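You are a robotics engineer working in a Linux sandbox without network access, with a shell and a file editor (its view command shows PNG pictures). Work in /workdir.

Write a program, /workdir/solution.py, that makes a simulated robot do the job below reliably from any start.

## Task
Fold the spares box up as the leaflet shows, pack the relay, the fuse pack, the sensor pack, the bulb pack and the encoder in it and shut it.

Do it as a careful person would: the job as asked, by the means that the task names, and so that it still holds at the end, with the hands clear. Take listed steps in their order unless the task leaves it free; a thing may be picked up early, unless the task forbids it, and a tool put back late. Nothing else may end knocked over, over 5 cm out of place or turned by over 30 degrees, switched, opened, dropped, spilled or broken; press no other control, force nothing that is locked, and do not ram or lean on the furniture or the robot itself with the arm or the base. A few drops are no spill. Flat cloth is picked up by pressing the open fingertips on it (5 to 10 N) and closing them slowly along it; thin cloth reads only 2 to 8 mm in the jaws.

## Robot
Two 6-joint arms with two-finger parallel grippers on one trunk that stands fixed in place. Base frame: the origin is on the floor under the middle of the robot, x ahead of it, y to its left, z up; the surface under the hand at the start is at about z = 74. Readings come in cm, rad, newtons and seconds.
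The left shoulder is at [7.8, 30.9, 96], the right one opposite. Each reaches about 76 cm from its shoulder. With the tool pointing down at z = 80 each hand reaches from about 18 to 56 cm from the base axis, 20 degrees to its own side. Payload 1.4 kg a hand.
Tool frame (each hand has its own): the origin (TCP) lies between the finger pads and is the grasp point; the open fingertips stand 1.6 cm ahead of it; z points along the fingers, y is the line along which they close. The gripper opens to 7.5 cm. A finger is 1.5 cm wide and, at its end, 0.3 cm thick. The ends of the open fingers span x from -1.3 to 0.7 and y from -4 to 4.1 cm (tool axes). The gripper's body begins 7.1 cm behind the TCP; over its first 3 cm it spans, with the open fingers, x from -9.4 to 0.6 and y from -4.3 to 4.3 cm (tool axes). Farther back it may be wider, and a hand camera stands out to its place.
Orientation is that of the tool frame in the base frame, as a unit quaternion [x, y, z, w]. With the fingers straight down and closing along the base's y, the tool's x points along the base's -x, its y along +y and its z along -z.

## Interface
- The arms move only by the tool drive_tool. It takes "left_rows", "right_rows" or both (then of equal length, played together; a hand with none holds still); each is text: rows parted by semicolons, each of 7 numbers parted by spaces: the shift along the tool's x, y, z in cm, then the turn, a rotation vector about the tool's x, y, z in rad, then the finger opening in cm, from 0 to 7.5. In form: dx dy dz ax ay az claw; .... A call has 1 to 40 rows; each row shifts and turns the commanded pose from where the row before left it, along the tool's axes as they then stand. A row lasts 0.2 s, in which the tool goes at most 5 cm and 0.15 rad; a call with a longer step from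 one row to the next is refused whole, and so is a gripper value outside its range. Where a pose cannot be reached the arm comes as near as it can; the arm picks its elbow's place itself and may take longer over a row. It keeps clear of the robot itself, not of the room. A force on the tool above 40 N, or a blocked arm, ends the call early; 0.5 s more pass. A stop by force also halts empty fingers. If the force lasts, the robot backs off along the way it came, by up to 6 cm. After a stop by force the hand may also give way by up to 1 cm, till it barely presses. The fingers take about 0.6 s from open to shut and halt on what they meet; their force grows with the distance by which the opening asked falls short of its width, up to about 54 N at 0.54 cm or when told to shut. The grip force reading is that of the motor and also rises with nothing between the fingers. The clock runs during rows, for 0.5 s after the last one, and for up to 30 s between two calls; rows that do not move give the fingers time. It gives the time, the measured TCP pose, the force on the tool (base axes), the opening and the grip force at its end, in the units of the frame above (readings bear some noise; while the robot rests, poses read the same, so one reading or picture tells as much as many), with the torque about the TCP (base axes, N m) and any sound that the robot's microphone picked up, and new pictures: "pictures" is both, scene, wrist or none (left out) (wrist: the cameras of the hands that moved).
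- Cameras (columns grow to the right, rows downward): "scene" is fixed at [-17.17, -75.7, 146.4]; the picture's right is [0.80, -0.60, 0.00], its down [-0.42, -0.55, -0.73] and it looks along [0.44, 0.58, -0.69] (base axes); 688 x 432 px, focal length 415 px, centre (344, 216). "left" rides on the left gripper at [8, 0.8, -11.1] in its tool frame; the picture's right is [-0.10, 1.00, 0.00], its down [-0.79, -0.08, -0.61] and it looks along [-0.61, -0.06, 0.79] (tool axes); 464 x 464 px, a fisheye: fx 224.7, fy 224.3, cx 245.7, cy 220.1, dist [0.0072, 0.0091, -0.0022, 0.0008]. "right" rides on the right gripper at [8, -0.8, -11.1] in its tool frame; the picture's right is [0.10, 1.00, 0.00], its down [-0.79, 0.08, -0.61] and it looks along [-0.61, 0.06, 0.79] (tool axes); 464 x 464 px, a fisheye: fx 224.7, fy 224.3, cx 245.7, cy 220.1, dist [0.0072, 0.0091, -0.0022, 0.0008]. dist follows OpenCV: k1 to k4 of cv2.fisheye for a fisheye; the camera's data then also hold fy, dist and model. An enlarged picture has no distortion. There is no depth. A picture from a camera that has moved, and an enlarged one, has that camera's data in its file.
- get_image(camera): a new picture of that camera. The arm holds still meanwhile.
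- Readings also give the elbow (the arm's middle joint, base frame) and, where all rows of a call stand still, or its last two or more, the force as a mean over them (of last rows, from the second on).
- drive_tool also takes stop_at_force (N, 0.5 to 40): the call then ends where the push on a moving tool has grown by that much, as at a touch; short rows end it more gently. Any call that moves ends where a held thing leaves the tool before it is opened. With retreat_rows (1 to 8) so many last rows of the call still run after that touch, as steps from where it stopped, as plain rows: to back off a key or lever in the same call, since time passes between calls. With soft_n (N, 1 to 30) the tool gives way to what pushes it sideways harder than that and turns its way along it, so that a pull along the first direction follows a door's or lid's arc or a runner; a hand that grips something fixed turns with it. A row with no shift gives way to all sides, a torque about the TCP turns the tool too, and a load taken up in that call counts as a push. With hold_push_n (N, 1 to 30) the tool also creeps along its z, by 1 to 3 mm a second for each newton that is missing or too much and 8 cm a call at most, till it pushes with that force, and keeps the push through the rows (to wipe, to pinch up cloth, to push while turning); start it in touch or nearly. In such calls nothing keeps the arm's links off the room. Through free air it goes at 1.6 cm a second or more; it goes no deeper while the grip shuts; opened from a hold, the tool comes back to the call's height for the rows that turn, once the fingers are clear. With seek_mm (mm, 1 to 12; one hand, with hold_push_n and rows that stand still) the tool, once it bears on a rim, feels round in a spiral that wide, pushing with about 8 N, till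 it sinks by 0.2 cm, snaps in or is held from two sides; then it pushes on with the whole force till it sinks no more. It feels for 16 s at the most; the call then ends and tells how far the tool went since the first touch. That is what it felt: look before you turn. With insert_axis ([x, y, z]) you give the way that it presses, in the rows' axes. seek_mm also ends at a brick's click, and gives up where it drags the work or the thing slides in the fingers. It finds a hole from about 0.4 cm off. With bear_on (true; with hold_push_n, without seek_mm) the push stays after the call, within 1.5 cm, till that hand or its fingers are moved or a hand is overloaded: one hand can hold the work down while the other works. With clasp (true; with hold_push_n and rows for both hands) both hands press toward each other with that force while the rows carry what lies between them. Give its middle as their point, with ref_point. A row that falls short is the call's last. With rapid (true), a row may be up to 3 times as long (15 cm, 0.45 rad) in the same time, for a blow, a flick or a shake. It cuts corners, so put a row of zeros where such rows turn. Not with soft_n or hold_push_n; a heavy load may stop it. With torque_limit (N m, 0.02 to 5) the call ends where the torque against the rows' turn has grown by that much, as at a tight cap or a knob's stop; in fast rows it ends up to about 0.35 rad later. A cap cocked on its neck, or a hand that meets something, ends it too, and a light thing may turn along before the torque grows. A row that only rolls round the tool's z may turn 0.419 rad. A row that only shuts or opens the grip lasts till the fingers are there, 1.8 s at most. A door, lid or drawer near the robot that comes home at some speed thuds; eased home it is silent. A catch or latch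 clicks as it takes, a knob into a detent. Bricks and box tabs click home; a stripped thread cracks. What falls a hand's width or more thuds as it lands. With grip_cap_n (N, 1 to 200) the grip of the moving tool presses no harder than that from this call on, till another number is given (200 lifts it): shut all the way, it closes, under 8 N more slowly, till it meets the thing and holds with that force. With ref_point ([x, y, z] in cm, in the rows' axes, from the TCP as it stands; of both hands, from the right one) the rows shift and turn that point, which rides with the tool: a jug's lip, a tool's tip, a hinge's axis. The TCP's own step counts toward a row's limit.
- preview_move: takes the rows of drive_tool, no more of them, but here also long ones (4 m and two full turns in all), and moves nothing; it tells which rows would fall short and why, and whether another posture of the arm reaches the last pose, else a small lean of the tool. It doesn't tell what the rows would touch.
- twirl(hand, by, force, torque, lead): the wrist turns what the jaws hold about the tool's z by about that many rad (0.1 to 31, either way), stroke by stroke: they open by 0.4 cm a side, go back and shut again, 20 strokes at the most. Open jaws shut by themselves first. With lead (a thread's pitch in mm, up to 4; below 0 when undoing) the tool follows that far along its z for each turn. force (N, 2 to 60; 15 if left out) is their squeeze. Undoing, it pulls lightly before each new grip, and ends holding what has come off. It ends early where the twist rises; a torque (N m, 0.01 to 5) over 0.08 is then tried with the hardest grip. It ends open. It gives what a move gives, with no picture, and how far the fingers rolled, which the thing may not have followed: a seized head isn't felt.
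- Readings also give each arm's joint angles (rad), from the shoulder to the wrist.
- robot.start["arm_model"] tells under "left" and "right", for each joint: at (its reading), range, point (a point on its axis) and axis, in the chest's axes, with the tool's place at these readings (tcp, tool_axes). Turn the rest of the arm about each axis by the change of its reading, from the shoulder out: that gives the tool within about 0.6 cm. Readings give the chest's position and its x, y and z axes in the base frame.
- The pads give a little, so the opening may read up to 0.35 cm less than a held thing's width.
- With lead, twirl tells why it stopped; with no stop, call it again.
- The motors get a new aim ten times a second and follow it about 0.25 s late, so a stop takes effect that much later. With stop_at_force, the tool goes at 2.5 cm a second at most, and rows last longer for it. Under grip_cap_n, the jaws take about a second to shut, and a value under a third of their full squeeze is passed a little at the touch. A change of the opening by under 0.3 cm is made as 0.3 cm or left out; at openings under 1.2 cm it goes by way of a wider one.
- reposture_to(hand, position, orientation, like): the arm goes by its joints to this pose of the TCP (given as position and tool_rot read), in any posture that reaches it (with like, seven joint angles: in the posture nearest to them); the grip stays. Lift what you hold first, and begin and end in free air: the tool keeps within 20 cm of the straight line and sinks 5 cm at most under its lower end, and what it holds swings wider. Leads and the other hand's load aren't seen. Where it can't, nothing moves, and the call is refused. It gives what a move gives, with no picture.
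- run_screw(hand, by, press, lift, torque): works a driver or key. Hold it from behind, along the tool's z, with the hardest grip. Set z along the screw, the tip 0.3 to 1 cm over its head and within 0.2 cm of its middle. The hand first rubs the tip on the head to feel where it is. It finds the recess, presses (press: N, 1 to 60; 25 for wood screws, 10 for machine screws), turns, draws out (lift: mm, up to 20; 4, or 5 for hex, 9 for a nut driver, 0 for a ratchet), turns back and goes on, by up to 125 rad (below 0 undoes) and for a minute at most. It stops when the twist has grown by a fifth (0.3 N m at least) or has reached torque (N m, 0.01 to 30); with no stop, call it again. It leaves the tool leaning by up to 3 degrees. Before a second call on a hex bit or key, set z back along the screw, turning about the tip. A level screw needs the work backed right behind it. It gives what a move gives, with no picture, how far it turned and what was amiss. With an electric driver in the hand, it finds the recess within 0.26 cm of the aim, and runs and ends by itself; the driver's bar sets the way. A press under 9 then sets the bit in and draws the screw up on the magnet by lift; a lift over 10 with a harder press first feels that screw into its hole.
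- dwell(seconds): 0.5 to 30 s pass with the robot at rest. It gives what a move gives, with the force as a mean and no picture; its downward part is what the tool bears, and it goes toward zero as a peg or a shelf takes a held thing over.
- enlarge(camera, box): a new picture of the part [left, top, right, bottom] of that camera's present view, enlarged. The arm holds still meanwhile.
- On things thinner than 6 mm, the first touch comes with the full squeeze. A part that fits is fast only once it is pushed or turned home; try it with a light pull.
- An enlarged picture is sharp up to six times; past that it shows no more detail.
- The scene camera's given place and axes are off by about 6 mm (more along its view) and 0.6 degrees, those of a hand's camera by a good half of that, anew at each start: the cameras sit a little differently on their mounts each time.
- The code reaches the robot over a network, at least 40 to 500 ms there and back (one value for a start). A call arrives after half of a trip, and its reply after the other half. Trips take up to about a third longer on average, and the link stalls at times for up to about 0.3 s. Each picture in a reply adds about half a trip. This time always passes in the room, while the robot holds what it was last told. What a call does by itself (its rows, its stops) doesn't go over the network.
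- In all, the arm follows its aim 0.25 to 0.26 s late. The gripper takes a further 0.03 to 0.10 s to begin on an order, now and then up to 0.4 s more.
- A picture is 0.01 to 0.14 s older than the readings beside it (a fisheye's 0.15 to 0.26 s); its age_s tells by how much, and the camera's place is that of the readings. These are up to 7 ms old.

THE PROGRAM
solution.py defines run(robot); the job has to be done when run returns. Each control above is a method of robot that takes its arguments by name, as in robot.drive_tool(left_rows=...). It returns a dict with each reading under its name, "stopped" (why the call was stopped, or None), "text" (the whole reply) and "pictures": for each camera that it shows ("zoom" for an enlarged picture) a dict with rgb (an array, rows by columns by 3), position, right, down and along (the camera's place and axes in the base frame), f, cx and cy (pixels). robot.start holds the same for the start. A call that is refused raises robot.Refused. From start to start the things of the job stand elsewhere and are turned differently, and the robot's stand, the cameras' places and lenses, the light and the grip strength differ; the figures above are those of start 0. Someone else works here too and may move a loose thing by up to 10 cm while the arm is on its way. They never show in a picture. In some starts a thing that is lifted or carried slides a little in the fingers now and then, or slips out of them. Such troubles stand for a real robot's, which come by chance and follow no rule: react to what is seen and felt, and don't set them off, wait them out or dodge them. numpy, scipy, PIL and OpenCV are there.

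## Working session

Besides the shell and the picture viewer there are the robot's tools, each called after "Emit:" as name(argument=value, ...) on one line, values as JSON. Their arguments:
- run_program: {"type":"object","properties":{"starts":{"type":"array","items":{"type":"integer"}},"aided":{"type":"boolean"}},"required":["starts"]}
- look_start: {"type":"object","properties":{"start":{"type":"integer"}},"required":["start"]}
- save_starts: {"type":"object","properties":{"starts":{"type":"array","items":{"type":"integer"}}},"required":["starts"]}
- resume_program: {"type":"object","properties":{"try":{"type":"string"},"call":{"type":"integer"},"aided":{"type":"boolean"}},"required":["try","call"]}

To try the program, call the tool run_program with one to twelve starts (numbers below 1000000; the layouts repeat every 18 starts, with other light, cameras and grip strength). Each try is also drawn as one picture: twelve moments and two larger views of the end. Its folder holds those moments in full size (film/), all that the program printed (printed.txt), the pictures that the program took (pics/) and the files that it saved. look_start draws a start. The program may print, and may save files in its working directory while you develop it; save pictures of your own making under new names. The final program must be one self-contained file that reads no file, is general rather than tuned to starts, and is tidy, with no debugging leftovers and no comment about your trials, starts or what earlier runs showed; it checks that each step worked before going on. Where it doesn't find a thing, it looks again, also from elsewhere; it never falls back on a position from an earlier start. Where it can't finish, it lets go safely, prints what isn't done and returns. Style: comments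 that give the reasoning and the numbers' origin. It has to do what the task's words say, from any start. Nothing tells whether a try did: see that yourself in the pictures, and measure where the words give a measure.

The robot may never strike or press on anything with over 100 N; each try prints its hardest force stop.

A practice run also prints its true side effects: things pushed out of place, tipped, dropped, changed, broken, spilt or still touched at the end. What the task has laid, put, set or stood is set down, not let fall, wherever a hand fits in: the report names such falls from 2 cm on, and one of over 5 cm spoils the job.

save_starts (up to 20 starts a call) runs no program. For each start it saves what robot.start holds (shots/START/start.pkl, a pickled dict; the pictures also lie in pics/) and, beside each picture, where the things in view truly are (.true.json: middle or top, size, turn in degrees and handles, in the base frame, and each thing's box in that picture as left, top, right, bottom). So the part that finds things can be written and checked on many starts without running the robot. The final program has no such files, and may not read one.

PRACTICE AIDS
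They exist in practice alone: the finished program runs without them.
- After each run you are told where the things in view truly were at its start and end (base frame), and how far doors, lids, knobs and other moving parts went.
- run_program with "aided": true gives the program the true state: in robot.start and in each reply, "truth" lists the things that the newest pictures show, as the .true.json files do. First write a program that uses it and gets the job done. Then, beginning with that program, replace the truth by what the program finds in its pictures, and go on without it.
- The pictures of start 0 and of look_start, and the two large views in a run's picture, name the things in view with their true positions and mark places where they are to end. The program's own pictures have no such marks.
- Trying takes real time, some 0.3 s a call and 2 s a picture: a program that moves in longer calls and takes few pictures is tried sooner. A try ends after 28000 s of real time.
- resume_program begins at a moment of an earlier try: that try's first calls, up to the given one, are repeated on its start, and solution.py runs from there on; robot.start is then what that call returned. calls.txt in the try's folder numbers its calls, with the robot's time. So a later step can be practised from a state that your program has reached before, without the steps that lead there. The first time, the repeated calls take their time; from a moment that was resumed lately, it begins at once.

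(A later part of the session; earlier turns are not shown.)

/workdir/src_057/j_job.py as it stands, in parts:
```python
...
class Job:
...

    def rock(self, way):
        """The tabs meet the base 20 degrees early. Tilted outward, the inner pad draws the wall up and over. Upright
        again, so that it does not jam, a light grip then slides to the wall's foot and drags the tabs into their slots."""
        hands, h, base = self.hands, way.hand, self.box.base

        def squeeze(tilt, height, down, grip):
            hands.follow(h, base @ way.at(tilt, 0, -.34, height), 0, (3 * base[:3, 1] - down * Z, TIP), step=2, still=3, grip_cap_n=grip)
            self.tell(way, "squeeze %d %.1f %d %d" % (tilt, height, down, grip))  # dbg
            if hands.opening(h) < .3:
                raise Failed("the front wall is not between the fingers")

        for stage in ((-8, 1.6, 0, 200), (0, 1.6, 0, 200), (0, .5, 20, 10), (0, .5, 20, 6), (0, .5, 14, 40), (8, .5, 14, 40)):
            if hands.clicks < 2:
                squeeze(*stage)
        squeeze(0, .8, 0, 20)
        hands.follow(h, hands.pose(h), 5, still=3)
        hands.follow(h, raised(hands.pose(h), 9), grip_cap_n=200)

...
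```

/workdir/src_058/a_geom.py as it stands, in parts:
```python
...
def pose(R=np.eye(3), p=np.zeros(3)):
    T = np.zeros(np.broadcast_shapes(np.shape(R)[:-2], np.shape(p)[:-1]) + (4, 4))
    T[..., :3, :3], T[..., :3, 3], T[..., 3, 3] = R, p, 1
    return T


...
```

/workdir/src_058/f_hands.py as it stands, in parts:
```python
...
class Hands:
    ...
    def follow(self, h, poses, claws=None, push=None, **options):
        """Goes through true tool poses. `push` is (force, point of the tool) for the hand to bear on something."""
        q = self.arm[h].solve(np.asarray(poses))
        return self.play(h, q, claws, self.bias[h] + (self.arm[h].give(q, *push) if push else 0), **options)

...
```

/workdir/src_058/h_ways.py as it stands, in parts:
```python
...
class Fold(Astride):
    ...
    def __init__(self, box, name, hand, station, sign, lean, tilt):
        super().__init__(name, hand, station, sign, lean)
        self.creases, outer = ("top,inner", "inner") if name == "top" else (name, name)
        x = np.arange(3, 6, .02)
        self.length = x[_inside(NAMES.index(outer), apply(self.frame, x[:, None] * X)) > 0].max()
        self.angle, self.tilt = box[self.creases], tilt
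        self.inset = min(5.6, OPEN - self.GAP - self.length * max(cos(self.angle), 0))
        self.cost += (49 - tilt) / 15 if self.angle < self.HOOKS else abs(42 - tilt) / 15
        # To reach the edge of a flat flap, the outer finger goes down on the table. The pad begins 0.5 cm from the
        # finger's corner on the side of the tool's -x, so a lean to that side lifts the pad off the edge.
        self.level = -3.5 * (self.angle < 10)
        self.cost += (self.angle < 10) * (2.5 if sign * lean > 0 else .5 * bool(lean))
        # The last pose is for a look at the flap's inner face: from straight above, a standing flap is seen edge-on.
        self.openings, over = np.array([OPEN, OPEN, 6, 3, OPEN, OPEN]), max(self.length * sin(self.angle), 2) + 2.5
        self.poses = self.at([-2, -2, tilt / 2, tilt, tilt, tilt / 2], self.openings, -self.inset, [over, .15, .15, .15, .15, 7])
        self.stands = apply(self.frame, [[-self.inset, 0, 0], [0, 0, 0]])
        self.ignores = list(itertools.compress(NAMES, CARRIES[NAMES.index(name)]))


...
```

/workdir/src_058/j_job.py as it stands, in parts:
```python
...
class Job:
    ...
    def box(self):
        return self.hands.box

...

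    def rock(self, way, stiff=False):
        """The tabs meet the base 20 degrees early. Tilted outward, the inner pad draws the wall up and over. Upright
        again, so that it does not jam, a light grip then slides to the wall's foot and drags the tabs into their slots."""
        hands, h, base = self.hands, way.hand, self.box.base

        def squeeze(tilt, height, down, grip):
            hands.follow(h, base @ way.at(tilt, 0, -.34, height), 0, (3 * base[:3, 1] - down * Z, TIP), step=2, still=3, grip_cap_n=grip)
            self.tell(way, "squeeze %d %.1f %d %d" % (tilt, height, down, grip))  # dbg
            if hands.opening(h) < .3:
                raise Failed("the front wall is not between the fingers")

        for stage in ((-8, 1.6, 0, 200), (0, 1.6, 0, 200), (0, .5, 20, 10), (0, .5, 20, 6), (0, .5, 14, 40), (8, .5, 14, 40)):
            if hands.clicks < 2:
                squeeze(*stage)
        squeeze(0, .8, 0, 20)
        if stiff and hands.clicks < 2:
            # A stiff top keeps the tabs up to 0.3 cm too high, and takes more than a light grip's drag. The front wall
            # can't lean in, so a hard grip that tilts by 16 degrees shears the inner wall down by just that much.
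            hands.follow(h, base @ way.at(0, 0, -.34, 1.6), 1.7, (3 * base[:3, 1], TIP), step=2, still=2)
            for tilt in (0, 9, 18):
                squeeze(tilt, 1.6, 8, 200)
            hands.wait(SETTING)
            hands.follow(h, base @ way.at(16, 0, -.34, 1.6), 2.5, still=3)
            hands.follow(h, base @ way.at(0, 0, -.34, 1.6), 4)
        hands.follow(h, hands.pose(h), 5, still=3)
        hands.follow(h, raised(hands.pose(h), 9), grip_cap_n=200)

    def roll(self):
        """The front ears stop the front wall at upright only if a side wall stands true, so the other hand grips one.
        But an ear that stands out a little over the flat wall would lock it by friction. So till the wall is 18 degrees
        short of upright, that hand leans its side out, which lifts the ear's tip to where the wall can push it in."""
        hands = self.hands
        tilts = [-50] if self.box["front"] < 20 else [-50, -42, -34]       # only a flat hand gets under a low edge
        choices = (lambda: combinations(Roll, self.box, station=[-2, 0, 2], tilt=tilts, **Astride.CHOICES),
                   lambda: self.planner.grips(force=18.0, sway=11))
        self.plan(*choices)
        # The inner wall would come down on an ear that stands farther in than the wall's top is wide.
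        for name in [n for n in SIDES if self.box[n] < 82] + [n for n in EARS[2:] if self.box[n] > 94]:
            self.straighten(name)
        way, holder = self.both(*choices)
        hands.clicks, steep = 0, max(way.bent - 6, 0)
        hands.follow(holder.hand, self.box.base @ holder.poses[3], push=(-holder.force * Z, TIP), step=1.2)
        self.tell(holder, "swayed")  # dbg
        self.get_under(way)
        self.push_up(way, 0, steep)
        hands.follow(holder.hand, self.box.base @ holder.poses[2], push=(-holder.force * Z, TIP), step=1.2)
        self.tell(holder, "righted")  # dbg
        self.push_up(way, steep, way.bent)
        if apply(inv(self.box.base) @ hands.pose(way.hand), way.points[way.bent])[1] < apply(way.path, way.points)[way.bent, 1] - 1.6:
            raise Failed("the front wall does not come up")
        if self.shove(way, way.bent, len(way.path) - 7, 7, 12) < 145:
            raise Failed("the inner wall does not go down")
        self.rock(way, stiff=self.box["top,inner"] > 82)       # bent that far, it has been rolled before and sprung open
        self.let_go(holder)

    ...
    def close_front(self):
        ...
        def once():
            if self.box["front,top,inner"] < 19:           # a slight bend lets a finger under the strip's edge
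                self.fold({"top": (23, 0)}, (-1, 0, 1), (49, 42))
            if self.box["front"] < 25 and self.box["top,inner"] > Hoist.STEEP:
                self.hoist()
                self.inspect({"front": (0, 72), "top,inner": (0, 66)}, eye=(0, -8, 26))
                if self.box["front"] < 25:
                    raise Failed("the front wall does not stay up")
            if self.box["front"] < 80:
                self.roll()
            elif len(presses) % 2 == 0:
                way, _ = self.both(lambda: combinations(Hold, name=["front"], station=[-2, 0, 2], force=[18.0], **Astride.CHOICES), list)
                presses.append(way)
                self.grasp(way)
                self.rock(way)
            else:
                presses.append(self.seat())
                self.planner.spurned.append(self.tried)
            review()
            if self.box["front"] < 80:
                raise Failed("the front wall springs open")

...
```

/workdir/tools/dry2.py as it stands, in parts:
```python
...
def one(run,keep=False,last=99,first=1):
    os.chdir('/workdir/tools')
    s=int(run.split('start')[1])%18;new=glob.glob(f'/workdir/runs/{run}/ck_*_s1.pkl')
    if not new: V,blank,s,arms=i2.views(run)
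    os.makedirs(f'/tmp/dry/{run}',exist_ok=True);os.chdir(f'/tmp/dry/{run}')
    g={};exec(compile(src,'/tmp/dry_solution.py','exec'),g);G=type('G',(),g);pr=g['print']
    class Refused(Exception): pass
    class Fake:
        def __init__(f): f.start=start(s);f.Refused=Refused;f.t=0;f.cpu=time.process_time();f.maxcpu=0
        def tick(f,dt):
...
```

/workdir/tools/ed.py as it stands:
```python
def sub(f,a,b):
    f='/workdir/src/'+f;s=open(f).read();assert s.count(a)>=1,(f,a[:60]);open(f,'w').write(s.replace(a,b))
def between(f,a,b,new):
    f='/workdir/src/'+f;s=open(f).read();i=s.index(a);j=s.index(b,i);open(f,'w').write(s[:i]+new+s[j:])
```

```bash
cd /workdir/tools; cat > /tmp/e1.py <<'EOF'
import sys; sys.path.insert(0,'/workdir/tools')
from ed import *
J='j_job.py'; H='h_ways.py'; P='i_plan.py'
# 1
sub(J,'def rock(self, way, stiff=False):','def rock(self, way):')
between(J,'        if stiff and hands.clicks < 2:','        hands.follow(h, hands.pose(h), 5, still=3)','')
sub(J,'''        self.rock(way, stiff=self.box["top,inner"] > 82)       # bent that far, it has been rolled before and sprung open
''','''        self.rock(way)
''')
# 2
sub(H,'''        self.cost += (49 - tilt) / 15 if self.angle < self.HOOKS else abs(42 - tilt) / 15
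''','''        if name == "top":              # squeezed at a high tilt, a flat strip buckles at its second crease only
            best = 33 if self.angle < 4 else 42
            self.cost += (tilt - best) / 5 if tilt >= best else np.inf
        else:
            self.cost += (49 - tilt) / 15 if self.angle < self.HOOKS else abs(42 - tilt) / 15
''')
sub(J,'(-1, 0, 1), (49, 42))','(-1, 0, 1), (49, 42, 33))')
EOF
python3 /tmp/e1.py; cat /tmp/lg.sh; ls ../runs | tail -30; cat dry2.py
```

```text
awk '/===== raising the front/,/===== folding the lid/' /workdir/runs/$1/log.txt | grep -vE "^ +\[[0-9]+\] (The|the|time)" | sed -E 's/true \([^)]*\)//; s/(Rbe|Lbe)=[^ ]* ?//g; s/cpu.*//; s/np.int64//' | cut -c1-${2:-170}
054_start25
054_start28
054_start30
054_start33
054_start34
054_start35
054_start41
054_start45
055_start24
056_start24
057_start20
057_start26
057_start29
057_start31
057_start32
057_start36
057_start40
057_start42
057_start48
057_start51
057_start59
057_start63
058_start13
058_start15
058_start24
058_start31
058_start32
058_start40
058_start48
058_start63
"""dry run with a fake robot: python3 dry.py RUN... (old survey runs) or new checkpoints"""
from common import *
import os,sys,io,builtins,traceback
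import i2
from multiprocessing import Pool
src=''.join(open(f).read() for f in sorted(glob.glob('/workdir/src/*.py')))+open('/workdir/dev3/hooks.py').read()
open('/tmp/dry_solution.py','w').write(src)
def one(run,keep=False,last=99,first=1):
    os.chdir('/workdir/tools')
    s=int(run.split('start')[1])%18;new=glob.glob(f'/workdir/runs/{run}/ck_*_s1.pkl')
    if not new: V,blank,s,arms=i2.views(run)
    os.makedirs(f'/tmp/dry/{run}',exist_ok=True);os.chdir(f'/tmp/dry/{run}')
    g={};exec(compile(src,'/tmp/dry_solution.py','exec'),g);G=type('G',(),g);pr=g['print']
    class Refused(Exception): pass
    class Fake:
        def __init__(f): f.start=start(s);f.Refused=Refused;f.t=0;f.cpu=time.process_time();f.maxcpu=0
        def tick(f,dt):
            c=time.process_time()-f.cpu;f.maxcpu=max(f.maxcpu,c);f.t+=dt+.3+min(c,30);f.cpu=time.process_time()
            if c>8: pr('      CPU %.0f'%c)
            return dict(time_s=f.t,stopped=None,text='')
        def drive_tool(f,left_rows=None,right_rows=None,**k):
            r=np.array([[float(v) for v in row.split()] for row in (left_rows or right_rows).split(';')])
            assert len(r)<=40 and np.isfinite(r).all() and G.norm(r[:,:3]).max()<=5 and G.norm(r[:,3:6]).max()<=.15 and 0<=r[:,6].min() and r[:,6].max()<=7.5,(r,)
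            return f.tick(.2*len(r)+.5)
        def reposture_to(f,**k): return f.tick(1.5)
        def dwell(f,seconds): return f.tick(seconds)
    fake=Fake();spy=G.Spy(fake)
    if new:
        job=G.revive(pickle.load(open(new[0],'rb')),spy);H=job.hands
        if not hasattr(H.room,'to_doubt'):
            import ck
            V=ck.survey_views(run)[1];os.chdir(f'/tmp/dry/{run}')
            for v in V: v.__class__=G.View
            H.room=G.Room(V,H.box,H.loose)
    else:
        job=G.Job(spy);H=job.hands
        for h in G.HANDS: H.arm[h].cal=arms[h].cal
        H.box=G.Box(blank.base)
        V=[(lambda v:(v.__setattr__('__class__',G.View),v)[1])(v) for v in V]
        H.room=G.Room(V,H.box)
        for name in G.SIZES:
            item=G.Item(name,G.pose(p=G.apply(H.box.base,-20*G.Y)))
            if not job.sight(V,item,anywhere=True): pr('NOT FOUND',name);continue
            H.loose.append(item)
        H.room=G.Room(V,H.box,H.loose)
    T=truth0(s)
    for i in H.loose: pr(i.name,i.T[:2,3],T.get(i.name,{}).get('centre'))
    pr('box',H.box.base[:2,3],G.heading(H.box.base))
    def setq(h,q): H.now[h+'_joint angles']=np.insert(q*H.arm[h].sign+H.arm[h].zero,2,0)
    state=dict(width=.3,angles={})
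    for h in G.HANDS: H.bias[h]*=0
    play=H.play
    def fplay(h,postures,claws=None,lead=0,**k):
        k.pop('pictures',0)
        q=np.reshape(postures,(-1,6))
        if H.arm[h].room(q).min()<-3: pr('      ROOM %.0f'%H.arm[h].room(q).min(),traceback.extract_stack(limit=4)[0].name,traceback.extract_stack(limit=4)[1].name)
        play(h,postures,claws,lead,**k)
        if not np.array_equal(q[-1],aim0[h]) or True:
            if postures is not prev[h]: setq(h,np.clip(q[-1],H.arm[h].low,H.arm[h].high))
        prev[h]=H.aim[h]
        H.now[h+'_opening']=max(H.claw[h],state['width'])
    aim0=dict(H.aim);prev=dict(H.aim);H.play=fplay
    H.picture=lambda h:(fake.tick(1),None)[1]
    def look(h,ranges={},slack=1.5,rival=None,sure=True):
        fake.tick(2);H.box=H.box.bent(state['angles']);state['angles']={};return True
    job.look=look;job.notice=lambda v:None;job.sight=lambda *a,**k:True
    def after(name,f):
        old=getattr(job,name)
        def new(*a,**k):
            r=old(*a,**k);f(*a,**k);return r
        setattr(job,name,new)
    after('lift',lambda way,force:state['angles'].update({'top':24,'inner':24} if way.name=='top' else {way.name:36}))
    after('hook',lambda way,force,last:state['angles'].update({way.name:(88 if way.angle>70 else 84) if last>149 else 81}))
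    after('rock',lambda way,**k:state['angles'].update(dict.fromkeys(G.FRONT[:3]+G.SIDES+G.EARS[2:],90)))
    after('hoist',lambda:state['angles'].update({'front':50,'top':15,'inner':15}))
    after('seat',lambda:setattr(H,'clicks',2))
    carry=job.carry
    def fcarry(item,way,*a,**k):
        state['width']=way.width
        try: carry(item,way,*a,**k)
        finally: state['width']=.3
    job.carry=fcarry
    def tuck(way):
        for l,o in((way.NEAR+1,6.6),(way.LANDS+3,4)): H.follow(way.hand,H.box.base@way.tuck(l,o),o)
        H.follow(way.hand,H.box.base@[G.raised(way.path[-1],up) for up in (0,2,8)],7.5)
    job.tuck=tuck;job.tell=lambda *a:None
    g['save']=lambda job,tag:pr('CK',tag,'%.0fs'%fake.t) or ims.append(G.room_picture(H,None)[:180,20:260])
    ims=[G.room_picture(H,None)[:180,20:260]]
    if keep and last==1: return G,job
    try: G.proceed(job,first,last);H.retire();out='ok'
    except Exception as e: pr(traceback.format_exc()[-1500:]);out=repr(e)
    if keep: return G,job
    g['_LOG'].close();log=open('log.txt').read();sheet([i[...,::-1] for i in ims],5,'rooms.png',1.5)
    return '%s %s t=%.0f maxcpu %.0f draws %d carries %d rakes %d fails %d room %d'%(run,out[:150],fake.t,fake.maxcpu,log.count('\ndraw'),log.count('\ncarry'),log.count('\nrake'),log.count('FAILED'),log.count('ROOM'))
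if __name__=='__main__':
    runs=sys.argv[1:] or i2.RUNS
    for r in Pool(2).imap(one,runs): print(r,flush=True)
```

```bash
cd /workdir; /tmp/lg.sh 058_start13 | head -150
```

```text
===== raising the front wall and locking it over the ears
  plan: here None there 3.6 ('Fold', 'top', 1, 49, 'right', 1, -15)
draw ('Hold', 'right side', 'right', 3, -1, 0, 0.0, 2.2, (0), 0) [ 42.5 -20. ] -152
  look[267 757s] r ok d [-0.09  0.03 -0.02] 0.2 at [ 36.3 -17.2] -145  Rside=75/74 Rfe=93/92 Lside=77/74 Lfe=87/86 
  look[276 772s] r ok d [-0.05  0.21 -0.  ] 0.1 at [ 42.8 -20.3] -152  Rside=80/80 Rfe=93/92 Lside=78/74 Lfe=87/86 
('Fold', 'top', 1, 49, 'right', 1, -15) None cost 2.7
  look[278 778s] r ok d [-0.07 -0.1  -0.1 ] 0.3 at [ 42.8 -20.1] -152  Rside=81/80 Rfe=92/92 Lside=78/74 Lfe=87/86 
   [283] STOP stopped in row 2 (right hand): the force on the tool passed its limit at 40 N (the readings are from after the stop); the commanded pose is now the measured
     edge 6.90: in [-1.17  0.79 -0.3 ] out [ 5.63  0.83 -0.53] tilt -1.9 op 6.81 g8 F [ 1  0 28]
     bent: in [-1.2   0.38 -0.12] out [2.39 0.37 3.97] tilt 48.7 op 5.44 g12 F [ 2 -3 25]
  look[290 818s] r ok d [0.31 0.25 0.02] 0.6 at [ 42.7 -20.5] -151  top=15/9 inner=28/31 Rside=81/80 Rfe=91/92 Lside=78/74 Lfe=87/86 
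  plan: here None there 3.3 ('Hoist', 2, 'left', 1, 0)
draw ('Hold', 'right side', 'right', 3, -1, 0, 0.0, 2.2, (0), 0) [ 39.5 -15. ] -166
  look[293 832s] r ok d [0.02 0.07 0.11] -0.2 at [ 42.7 -20.6] -151  top=15/9 inner=28/31? Rside=81/80 Rfe=92/92 Lside=77/74 Lfe=87/86 
  look[303 849s] r ok d [ 0.15  0.12 -0.01] -0.1 at [ 39.2 -15.1] -166  top=15/9 inner=28/31? Rside=81/80 Rfe=92/92 Lside=77/74 Lfe=87/86 
('Hoist', 2, 'left', 1, 0) ('Hold', 'right side', 'right', 0, -1, -24, 18.0, 2.2, (0), 11) cost 2.5
  look[307 857s] r ok d [-0.05  0.24 -0.03] -0.0 at [ 39.3 -15.3] -166  top=15/9 inner=28/31 Rside=81/80 Rfe=91/92 Lside=77/74? Lfe=86/86 
  look[312 866s] l ok d [ 0.48 -0.48 -0.02] -0.2 at [ 38.7 -15. ] -166  top=14/9 inner=28/31 Rside=81/91 Rfe=91/92 Lside=78/74? Lfe=86/86 
     gripped: in [7.03 0.05 1.92] out [7.18 0.05 1.76] tilt -47.5 op 0.22 g52 F [0 3 3]
    goal 36 at 24 lag 1.2 off [-0.03 -0.35 -1.21] fw 1.4 op 0.2 g52
    goal 60 at 57 lag 0.4 off [ 0.04 -0.28 -0.24] fw 1.9 op 0.2 g52
    goal 90 at 87 lag 0.4 off [ 0.05 -0.37  0.25] fw 2.3 op 0.2 g52
    goal 90 at 90 lag 0.2 off [ 0.06 -0.17  0.29] fw 2.5 op 0.2 g52
     swung: in [0.05 0.1  8.18] out [0.27 0.1  8.17] tilt -2.0 op 0.22 g52 F [-4  7  1]
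  look[327 905s] r ok d [0.17 0.33 0.06] -0.1 at [ 38.6 -15.3] -167  front=41/41 top=16/9 inner=18/22 Rside=82/80 Rfe=91/92 Lside=77/74 Lfe=87/86 
('Roll', 2, -42, 'left', 1, -15) ('Hold', 'right side', 'right', 3, 1, -36, 18.0, 2.2, (0), 11) cost 4.6
straighten ('Hold', 'left side', 'right', 3, 1, 0, 0.0, 2.2, (0), 0)
  look[329 911s] r ok d [-0.16  0.01 -0.06] -0.2 at [ 38.7 -15.3] -167  front=41/41 top=16/9 inner=18/22 Rside=83/80? Rfe=91/92 Lside=77/74 Lfe=86/86 
('Roll', 0, -50, 'left', 1, -15) ('Hold', 'right side', 'right', 3, 1, -36, 18.0, 2.2, (0), 11) cost 4.6
  look[338 934s] r ok d [-0.03  0.09 -0.09] 0.1 at [ 38.8 -15.4] -167  front=41/41 top=16/9 inner=18/22 Rside=82/80 Rfe=91/92 Lside=82/84? Lfe=86/86 
  look[344 943s] l ok d [0.15 0.4  0.04] -0.7 at [ 38.7 -15.8] -167  front=40/41 top=16/9 inner=18/22 Rside=86/90 Rfe=91/92 Lside=85/84? Lfe=86/86 
     swayed: in [0.44 0.18 1.99] out [0.66 0.18 1.95] tilt -10.2 op 0.22 g52 F [ 3  3 12]
     under: in [5.24 0.53 6.51] out [7.8  0.42 3.3 ] tilt -51.9 op 4.11 g0 F [-2  3  4]
     up: in [0.54 0.31 9.16] out [4.76 0.1  3.72] tilt -52.7 op 6.88 g0 F [-3  4  2]
     righted: in [-0.05  0.16  2.02] out [0.17 0.17 2.02] tilt -0.5 op 0.22 g52 F [-3  2 15]
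     up: in [-1.66  0.41  8.72] out [1.73 0.28 4.71] tilt -50.1 op 5.25 g0 F [-2  5  2]
    goal 55 at 40 lag 0.6 off [0.43 0.32 0.91] fw 0.7 op 4.3 g1
    goal 61 at 46 lag 0.6 off [0.29 0.21 0.8 ] fw 1.4 op 3.9 g1
    goal 68 at 52 lag 0.5 off [0.33 0.2  0.63] fw 2.0 op 3.6 g0
    goal 74 at 58 lag 0.5 off [0.36 0.18 0.61] fw 2.7 op 3.6 g0
    goal 80 at 77 lag -0.0 off [ 0.26 -0.24 -0.05] fw 2.7 op 3.3 g3
    goal 98 at 98 lag -0.1 off [ 0.23 -0.17 -0.05] fw 2.6 op 3.1 g3
    goal 119 at 119 lag -0.6 off [ 0.15 -0.58 -0.41] fw 1.8 op 2.8 g2
    goal 140 at 140 lag -0.3 off [-0.32 -0.25 -0.2 ] fw 1.4 op 2.9 g4
    goal 162 at 159 lag 0.1 off [-0.13  0.04  0.16] fw 1.5 op 2.1 g19
     squeeze -8 1.6 0 200: in [-1.21 -0.09  2.71] out [-0.16 -0.1   2.55] tilt -8.5 op 1.07 g46 F [ 4 -4  5]
     squeeze 0 1.6 0 200: in [-0.98 -0.12  2.59] out [-0.13 -0.13  2.58] tilt -1.3 op 0.85 g35 F [-6 10  2]
     squeeze 0 0.5 20 10: in [-0.89  0.18  2.14] out [-0.04  0.18  2.13] tilt -0.9 op 0.85 g34 F [-2  5 24]
     squeeze 0 0.5 20 6: in [-0.89  0.18  2.14] out [-0.04  0.18  2.13] tilt -0.9 op 0.85 g35 F [-2  4 26]
     squeeze 0 0.5 14 40: in [-0.88  0.04  2.21] out [-0.03  0.04  2.2 ] tilt -0.8 op 0.85 g39 F [-2  6 19]
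     squeeze 8 0.5 14 40: in [-0.91  0.08  2.13] out [0.02 0.1  2.23] tilt 6.4 op 0.93 g45 F [-5 12 18]
     squeeze 0 0.8 0 20: in [-1.04 -0.12  2.41] out [-0.15 -0.12  2.41] tilt -0.4 op 0.89 g17 F [ 3 -2  7]
  look[376 1006s] l ok d [ 0.25 -0.47  0.13] 0.6 at [ 38.4 -15.4] -167  front=59/52 top=6/33 inner=9/71 Rside=84/80 Rfe=91/90 Lside=84/83 Lfe=86/87 
   FAILED the front wall springs open
  look[378 1011s] l ok d [-0.08  0.43 -0.02] -0.1 at [ 38.6 -15.8] -167  front=49/52 top=50/33 inner=43/71 Rside=83/80 Rfe=91/90 Lside=84/83 Lfe=86/87 
('Roll', 2, -50, 'left', -1, 0) ('Hold', 'left side', 'right', 3, -1, 36, 18.0, 2.2, (0), 11) cost 5.3
('Roll', 2, -50, 'left', -1, 0) ('Hold', 'left side', 'right', 3, -1, 36, 18.0, 2.2, (0), 11) cost 5.3
  look[381 1026s] r ok d [-0.42  0.03  0.09] -0.5 at [ 39.  -15.7] -167  front=49/52 top=50/33 inner=43/71 Rside=83/80 Rfe=91/90 Lside=84/83 Lfe=86/87 
  look[387 1036s] l ok d [-0.53 -0.37 -0.22] 0.0 at [ 39.4 -15.3] -167  front=49/52 top=50/33 inner=43/71 Rside=84/80 Rfe=91/90 Lside=85/90 Lfe=86/88 
     swayed: in [ 0.37 -0.33  2.08] out [ 0.54 -0.32  2.05] tilt -11.2 op 0.18 g52 F [-10  -1  17]
     under: in [-2.6  -0.48  8.48] out [ 2.11 -0.57  2.63] tilt -51.1 op 7.51 g0 F [-2  3  2]
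     up: in [-4.34 -0.47  9.66] out [ 0.28 -0.61  3.74] tilt -52.1 op 7.51 g0 F [-4  7  0]
     righted: in [-0.14 -0.34  2.14] out [ 0.04 -0.34  2.14] tilt -1.0 op 0.18 g52 F [ 5 -1 19]
     up: in [-2.78 -0.16  4.37] out [ 0.28 -0.09  2.21] tilt -35.2 op 3.74 g1 F [0 3 4]
    goal 114 at 114 lag -1.1 off [-0.01 -0.07 -1.12] fw -1.3 op 2.9 g1
    goal 135 at 135 lag -0.1 off [-0.04  0.23 -0.39] fw -1.4 op 2.9 g1
    goal 156 at 150 lag 0.4 off [-0.02  0.35  0.08] fw -1.0 op 2.3 g4
   [400] STOP stopped in row 1 (left hand): the held thing left the tool; the commanded pose is now the measured one ([-6.2, 13.2, 6.3], [4.1, -1.4, 18.6]) [0.7, -0.5, 0.
    goal 162 at 156 lag 0.3 off [-0.01  0.25  0.13] fw -0.7 op 1.9 g3
     squeeze -8 1.6 0 200: in [-1.27 -0.28  2.27] out [-0.24 -0.27  2.12] tilt -7.8 op 1.04 g52 F [ 1 -2  4]
     squeeze 0 1.6 0 200: in [-1.16 -0.14  2.25] out [-0.35 -0.14  2.23] tilt -1.2 op 0.81 g41 F [-5  8  3]
     squeeze 0 0.5 20 10: in [-1.1   0.29 -0.12] out [-0.17  0.29 -0.12] tilt -0.0 op 0.93 g11 F [ 1  1 19]
     squeeze 0 0.5 20 6: in [-1.07  0.31 -0.42] out [-0.14  0.31 -0.42] tilt 0.0 op 0.93 g6 F [ 0  3 18]
     squeeze 0 0.5 14 40: in [-1.11  0.27 -0.27] out [-0.26  0.26 -0.28] tilt -0.2 op 0.85 g52 F [ 2 -1 14]
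     squeeze 8 0.5 14 40: in [-1.82  0.45 -0.28] out [-0.83  0.47 -0.19] tilt 5.2 op 1.00 g52 F [-9 16 13]
     squeeze 0 0.8 0 20: in [-1.76 -0.04  0.01] out [-0.84 -0.03 -0.  ] tilt -0.8 op 0.93 g17 F [ 1 -6 -1]
     squeeze 0 1.6 8 200: in [-1.64  0.08  0.09] out [-0.79  0.09  0.08] tilt -1.1 op 0.85 g50 F [-3  4  4]
     squeeze 9 1.6 8 200: in [-2.    0.41  0.37] out [-1.04  0.43  0.47] tilt 5.9 op 0.96 g52 F [-8 15  6]
     squeeze 18 1.6 8 200: in [-3.16  0.24  0.9 ] out [-2.18  0.29  1.07] tilt 9.9 op 1.00 g52 F [-4  7 10]
   [418] left hand out of reach, approached as far as the arm can: row 3 (row 3: the arm would meet the other arm; short by 0.5 cm and 0.0 rad)
  look[425 1119s] l ok d [-0.61  2.84  0.09] -0.3 at [ 40.6 -17.9] -168  front=49/50 top=18/23 inner=70/72 back=-0/3? Rside=83/80 Rfe=91/85 Lside=84/83 Lfe=86/86 
   FAILED the front wall springs open
  look[427 1124s] l ok d [0.15 0.07 0.09] -0.3 at [ 40.5 -18. ] -168  front=46/50 top=47/23 inner=47/72 back=-0/3? Rside=82/80 Rfe=91/85 Lside=84/83 Lfe=86/86 
('Roll', 2, -42, 'left', 1, -30) ('Hold', 'left side', 'right', 3, 1, 12, 18.0, 2.2, (0), 11) cost 6.2
straighten ('Hold', 'right side', 'right', 0, 1, 0, 0.0, 2.2, (0), 0)
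  look[430 1139s] r ok d [ 0.08 -0.11 -0.1 ] 0.1 at [ 40.4 -17.9] -168  front=47/50 top=48/23 inner=48/72 Rside=82/80 Rfe=91/85 Lside=86/83 Lfe=85/86 
('Roll', 2, -42, 'left', 1, -30) ('Hold', 'left side', 'right', 3, 1, 12, 18.0, 2.2, (0), 11) cost 6.2
  look[440 1162s] r ok d [ 0.2  -0.1   0.03] -0.1 at [ 40.2 -17.9] -168  front=47/50 top=48/23 inner=48/72 Rside=85/80 Rfe=90/91 Lside=85/83 Lfe=86/86 Lwing=0/1? 
  look[445 1171s] l ok d [ 0.15  0.06 -0.05] 0.0 at [ 40.1 -17.9] -168  front=48/50 top=48/23 inner=48/72 Rside=80/80 Rfe=90/91 Lside=85/90 Lfe=86/87 Lwing=0/1? 
     swayed: in [ 0.34 -0.09  1.2 ] out [ 0.55 -0.09  1.16] tilt -11.0 op 0.22 g52 F [-6  0 17]
     under: in [-2.61  0.14  6.99] out [2.96 0.14 2.01] tilt -41.8 op 7.47 g0 F [-2  5  2]
     up: in [-4.57 -0.04  8.67] out [ 0.88 -0.05  3.55] tilt -43.2 op 7.47 g0 F [-2  6 -1]
     righted: in [-0.16 -0.08  1.2 ] out [ 0.06 -0.08  1.2 ] tilt -0.5 op 0.22 g52 F [ 6  0 18]
     up: in [-2.04  0.7   4.36] out [1.53 0.76 2.12] tilt -31.7 op 4.22 g25 F [0 4 7]
    goal 116 at 116 lag -0.8 off [ 0.73 -0.24 -0.74] fw -0.9 op 4.1 g49
    goal 138 at 135 lag 0.5 off [0.72 0.42 0.23] fw -0.4 op 4.3 g52
    goal 156 at 135 lag 2.2 off [0.6  1.74 1.45] fw 2.3 op 4.3 g52
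    goal 156 at 135 lag 1.9 off [0.3  1.52 1.27] fw 4.5 op 4.4 g52
    goal 156 at 135 lag 1.7 off [0.36 1.38 1.13] fw 6.6 op 4.4 g52
    goal 156 at 135 lag 1.6 off [0.38 1.31 1.03] fw 8.6 op 4.4 g52
    goal 156 at 138 lag 1.4 off [0.23 1.18 0.9 ] fw 10.3 op 4.4 g52
    goal 159 at 138 lag 1.5 off [0.17 1.19 0.99] fw 12.0 op 4.4 g52
   [463] STOP stopped in row 1 (left hand): the arm was blocked; the commanded pose is now the measured one ([-7.0, 5.5, 9.7], [3.9, -1.8, 16.4]) [1.1, -1.9, 0.6] [0.4, -
   FAILED the left hand was stopped at the front
   [467] left hand out of reach, approached as far as the arm can: row 8 (row 8: the arm would meet the other arm; short by 1.3 cm and 0.0 rad)
  look[475 1225s] r ok d [0.13 0.9  0.09] -0.1 at [ 40.1 -18.9] -168  front=49/52 top=38/5 inner=40/72 Rside=82/80 Rfe=91/92 Lside=85/84 Lfe=86/86 Lwing=0/1? 
  plan: here 8.8 there 4.9 ('Roll', -2, -50, 'left', -1, 15)
draw ('Hold', 'right side', 'right', 3, -1, 0, 0.0, 2.2, (0), 0) [ 38.  -12.5] -145
  look[477 1239s] r ok d [0.01 0.05 0.01] 0.4 at [ 40.1 -18.9] -168  front=49/52 top=38/5 inner=40/72 Rside=81/80 Rfe=91/92 Lside=85/84? Lfe=86/86 Lwing=0/1? 
  look[487 1255s] r ok d [0.13 0.09 0.01] -0.3 at [ 38.1 -12.6] -145  front=49/52 top=38/5 inner=40/72 Rside=81/80 Rfe=92/92 Lside=86/83? Lfe=86/86 Lwing=0/1? 
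('Roll', -2, -50, 'left', -1, 15) ('Hold', 'right side', 'right', 3, -1, 0, 18.0, 2.2, (0), 11) cost 3.8
straighten ('Hold', 'right side', 'right', 3, -1, 0, 0.0, 2.2, (0), 0)
('Roll', -2, -50, 'left', -1, 15) ('Hold', 'right side', 'right', 3, -1, 0, 18.0, 2.2, (0), 11) cost 3.8
  look[495 1272s] r ok d [0.84 0.24 0.04] 0.7 at [ 37.5 -13.3] -144  front=48/52 top=38/5 inner=40/72 Rside=86/80 Rfe=91/92 Lside=84/83 Lfe=87/86 Lwing=0/1? 
  look[500 1281s] l ok d [ 0.34 -0.19 -0.09] -0.4 at [ 37.1 -13.3] -145  front=49/51 top=38/5 inner=40/72 Rside=86/91 Rfe=91/92 Lside=87/83? Lfe=87/86 Lwing=0/1? 
     swayed: in [0.72 0.25 1.75] out [0.94 0.25 1.72] tilt -9.9 op 0.22 g52 F [ 3 -1 18]
     under: in [1.3  0.15 8.76] out [4.07 0.04 4.75] tilt -55.1 op 4.88 g0 F [0 3 2]
     up: in [-2.25 -0.04  9.18] out [ 0.18 -0.13  5.65] tilt -55.2 op 4.29 g0 F [-2  5  4]
     righted: in [0.12 0.32 1.82] out [0.34 0.32 1.82] tilt 0.0 op 0.22 g52 F [-2 -3 18]
     up: in [-4.42  0.01  7.91] out [-1.38 -0.03  4.88] tilt -44.8 op 4.29 g0 F [-2  4  6]
    goal 100 at 79 lag 1.6 off [0.   1.5  1.34] fw 1.9 op 3.3 g0
    goal 100 at 79 lag 1.4 off [0.02 1.36 1.23] fw 3.6 op 3.3 g0
    goal 100 at 79 lag 1.3 off [0.03 1.23 1.08] fw 5.2 op 3.3 g0
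   [511] STOP stopped in row 2 (left hand): the arm was blocked; the commanded pose is now the measured one ([0.8, -0.9, 10.8], [-2.1, -1.8, 17.1]) [0.5, 0.2, 3.4] [0.1, 
   FAILED the left hand was stopped at the front
  look[523 1324s] r ok d [0.11 0.06 0.11] -0.9 at [ 37.1 -13.4] -146  front=42/46 top=44/12 inner=42/72 Rside=83/80 Rfe=92/92 Lside=85/83 Lfe=86/85 Lwing=0/1? 
('Roll', -2, -42, 'left', -1, 15) ('Hold', 'right side', 'right', 3, -1, 0, 18.0, 2.2, (0), 11) cost 5.2
('Roll', -2, -42, 'left', -1, 15) ('Hold', 'right side', 'right', 3, -1, 0, 18.0, 2.2, (0), 11) cost 5.2
  look[526 1336s] r ok d [0.42 0.23 0.04] 1.1 at [ 36.8 -13.9] -144  front=42/46 top=44/12 inner=42/72 Rside=85/80 Rfe=92/92 Lside=84/83 Lfe=86/85 Lwing=0/1? 
  look[530 1344s] l ok d [ 0.25  0.05 -0.17] -0.2 at [ 36.7 -14. ] -145  front=42/46 top=43/11 inner=42/72 Rside=85/90 Rfe=92/92 Lside=88/83 Lfe=86/85 Lwing=0/1? 
     swayed: in [0.54 0.08 1.94] out [0.76 0.09 1.9 ] tilt -9.8 op 0.22 g52 F [ 2  2 17]
     under: in [-2.61  0.08  6.64] out [2.83 0.08 1.68] tilt -42.4 op 7.36 g0 F [-1  3  1]
     up: in [-4.84  0.05  8.41] out [0.47 0.03 3.31] tilt -43.8 op 7.36 g1 F [-3  7  0]
     righted: in [0.1  0.04 1.93] out [0.32 0.04 1.93] tilt -0.4 op 0.22 g52 F [-5  0 18]
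     up: in [-2.11 -0.09  4.38] out [ 1.39 -0.05  1.91] tilt -35.4 op 4.29 g19 F [-2  4  5]
    goal 108 at 108 lag -1.3 off [-0.07 -0.49 -1.26] fw -1.6 op 4.1 g43
    goal 129 at 129 lag 0.0 off [-0.28  0.5  -0.4 ] fw -1.6 op 4.1 g44
    goal 150 at 138 lag 1.5 off [-0.35  1.47  0.46] fw 0.2 op 4.2 g51
    goal 159 at 144 lag 1.6 off [-0.39  1.59  0.34] fw 2.1 op 4.4 g52
    goal 162 at 144 lag 1.6 off [-0.26  1.52  0.44] fw 4.0 op 4.4 g52
    goal 162 at 144 lag 1.5 off [-0.07  1.43  0.45] fw 5.8 op 4.4 g53
    goal 162 at 144 lag 1.3 off [-0.03  1.26  0.34] fw 7.4 op 4.4 g51
    goal 162 at 147 lag 1.1 off [0.06 1.1  0.28] fw 8.7 op 4.4 g52
    goal 162 at 147 lag 1.0 off [0.19 0.98 0.34] fw 10.0 op 4.4 g52
   [548] STOP stopped in row 1 (left hand): the arm was blocked; the commanded pose is now the measured one ([1.6, -1.0, 9.6], [0.1, -1.2, 18.6]) [1.5, -1.5, -0.6] [0.2, 
   FAILED the left hand was stopped at the front
  look[560 1398s] r ok d [0.35 0.25 0.15] -1.9 at [ 36.5 -14.4] -147  front=51/52 top=41/6 inner=44/72 Rside=83/80 Rfe=91/92 Lside=86/83 Lfe=86/87 Lwing=0/1? 
('Roll', 0, -34, 'left', -1, 30) ('Hold', 'right side', 'right', 3, -1, 0, 18.0, 2.2, (0), 11) cost 6.3
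('Roll', 0, -34, 'left', -1, 30) ('Hold', 'right side', 'right', 3, -1, 0, 18.0, 2.2, (0), 11) cost 6.3
  look[563 1410s] r ok d [0.17 0.43 0.03] 0.8 at [ 36.6 -14.9] -146  front=50/52 top=40/6 inner=44/72 Rside=84/80 Rfe=92/92 Lside=85/83 Lfe=87/87 Lwing=0/1? 
```

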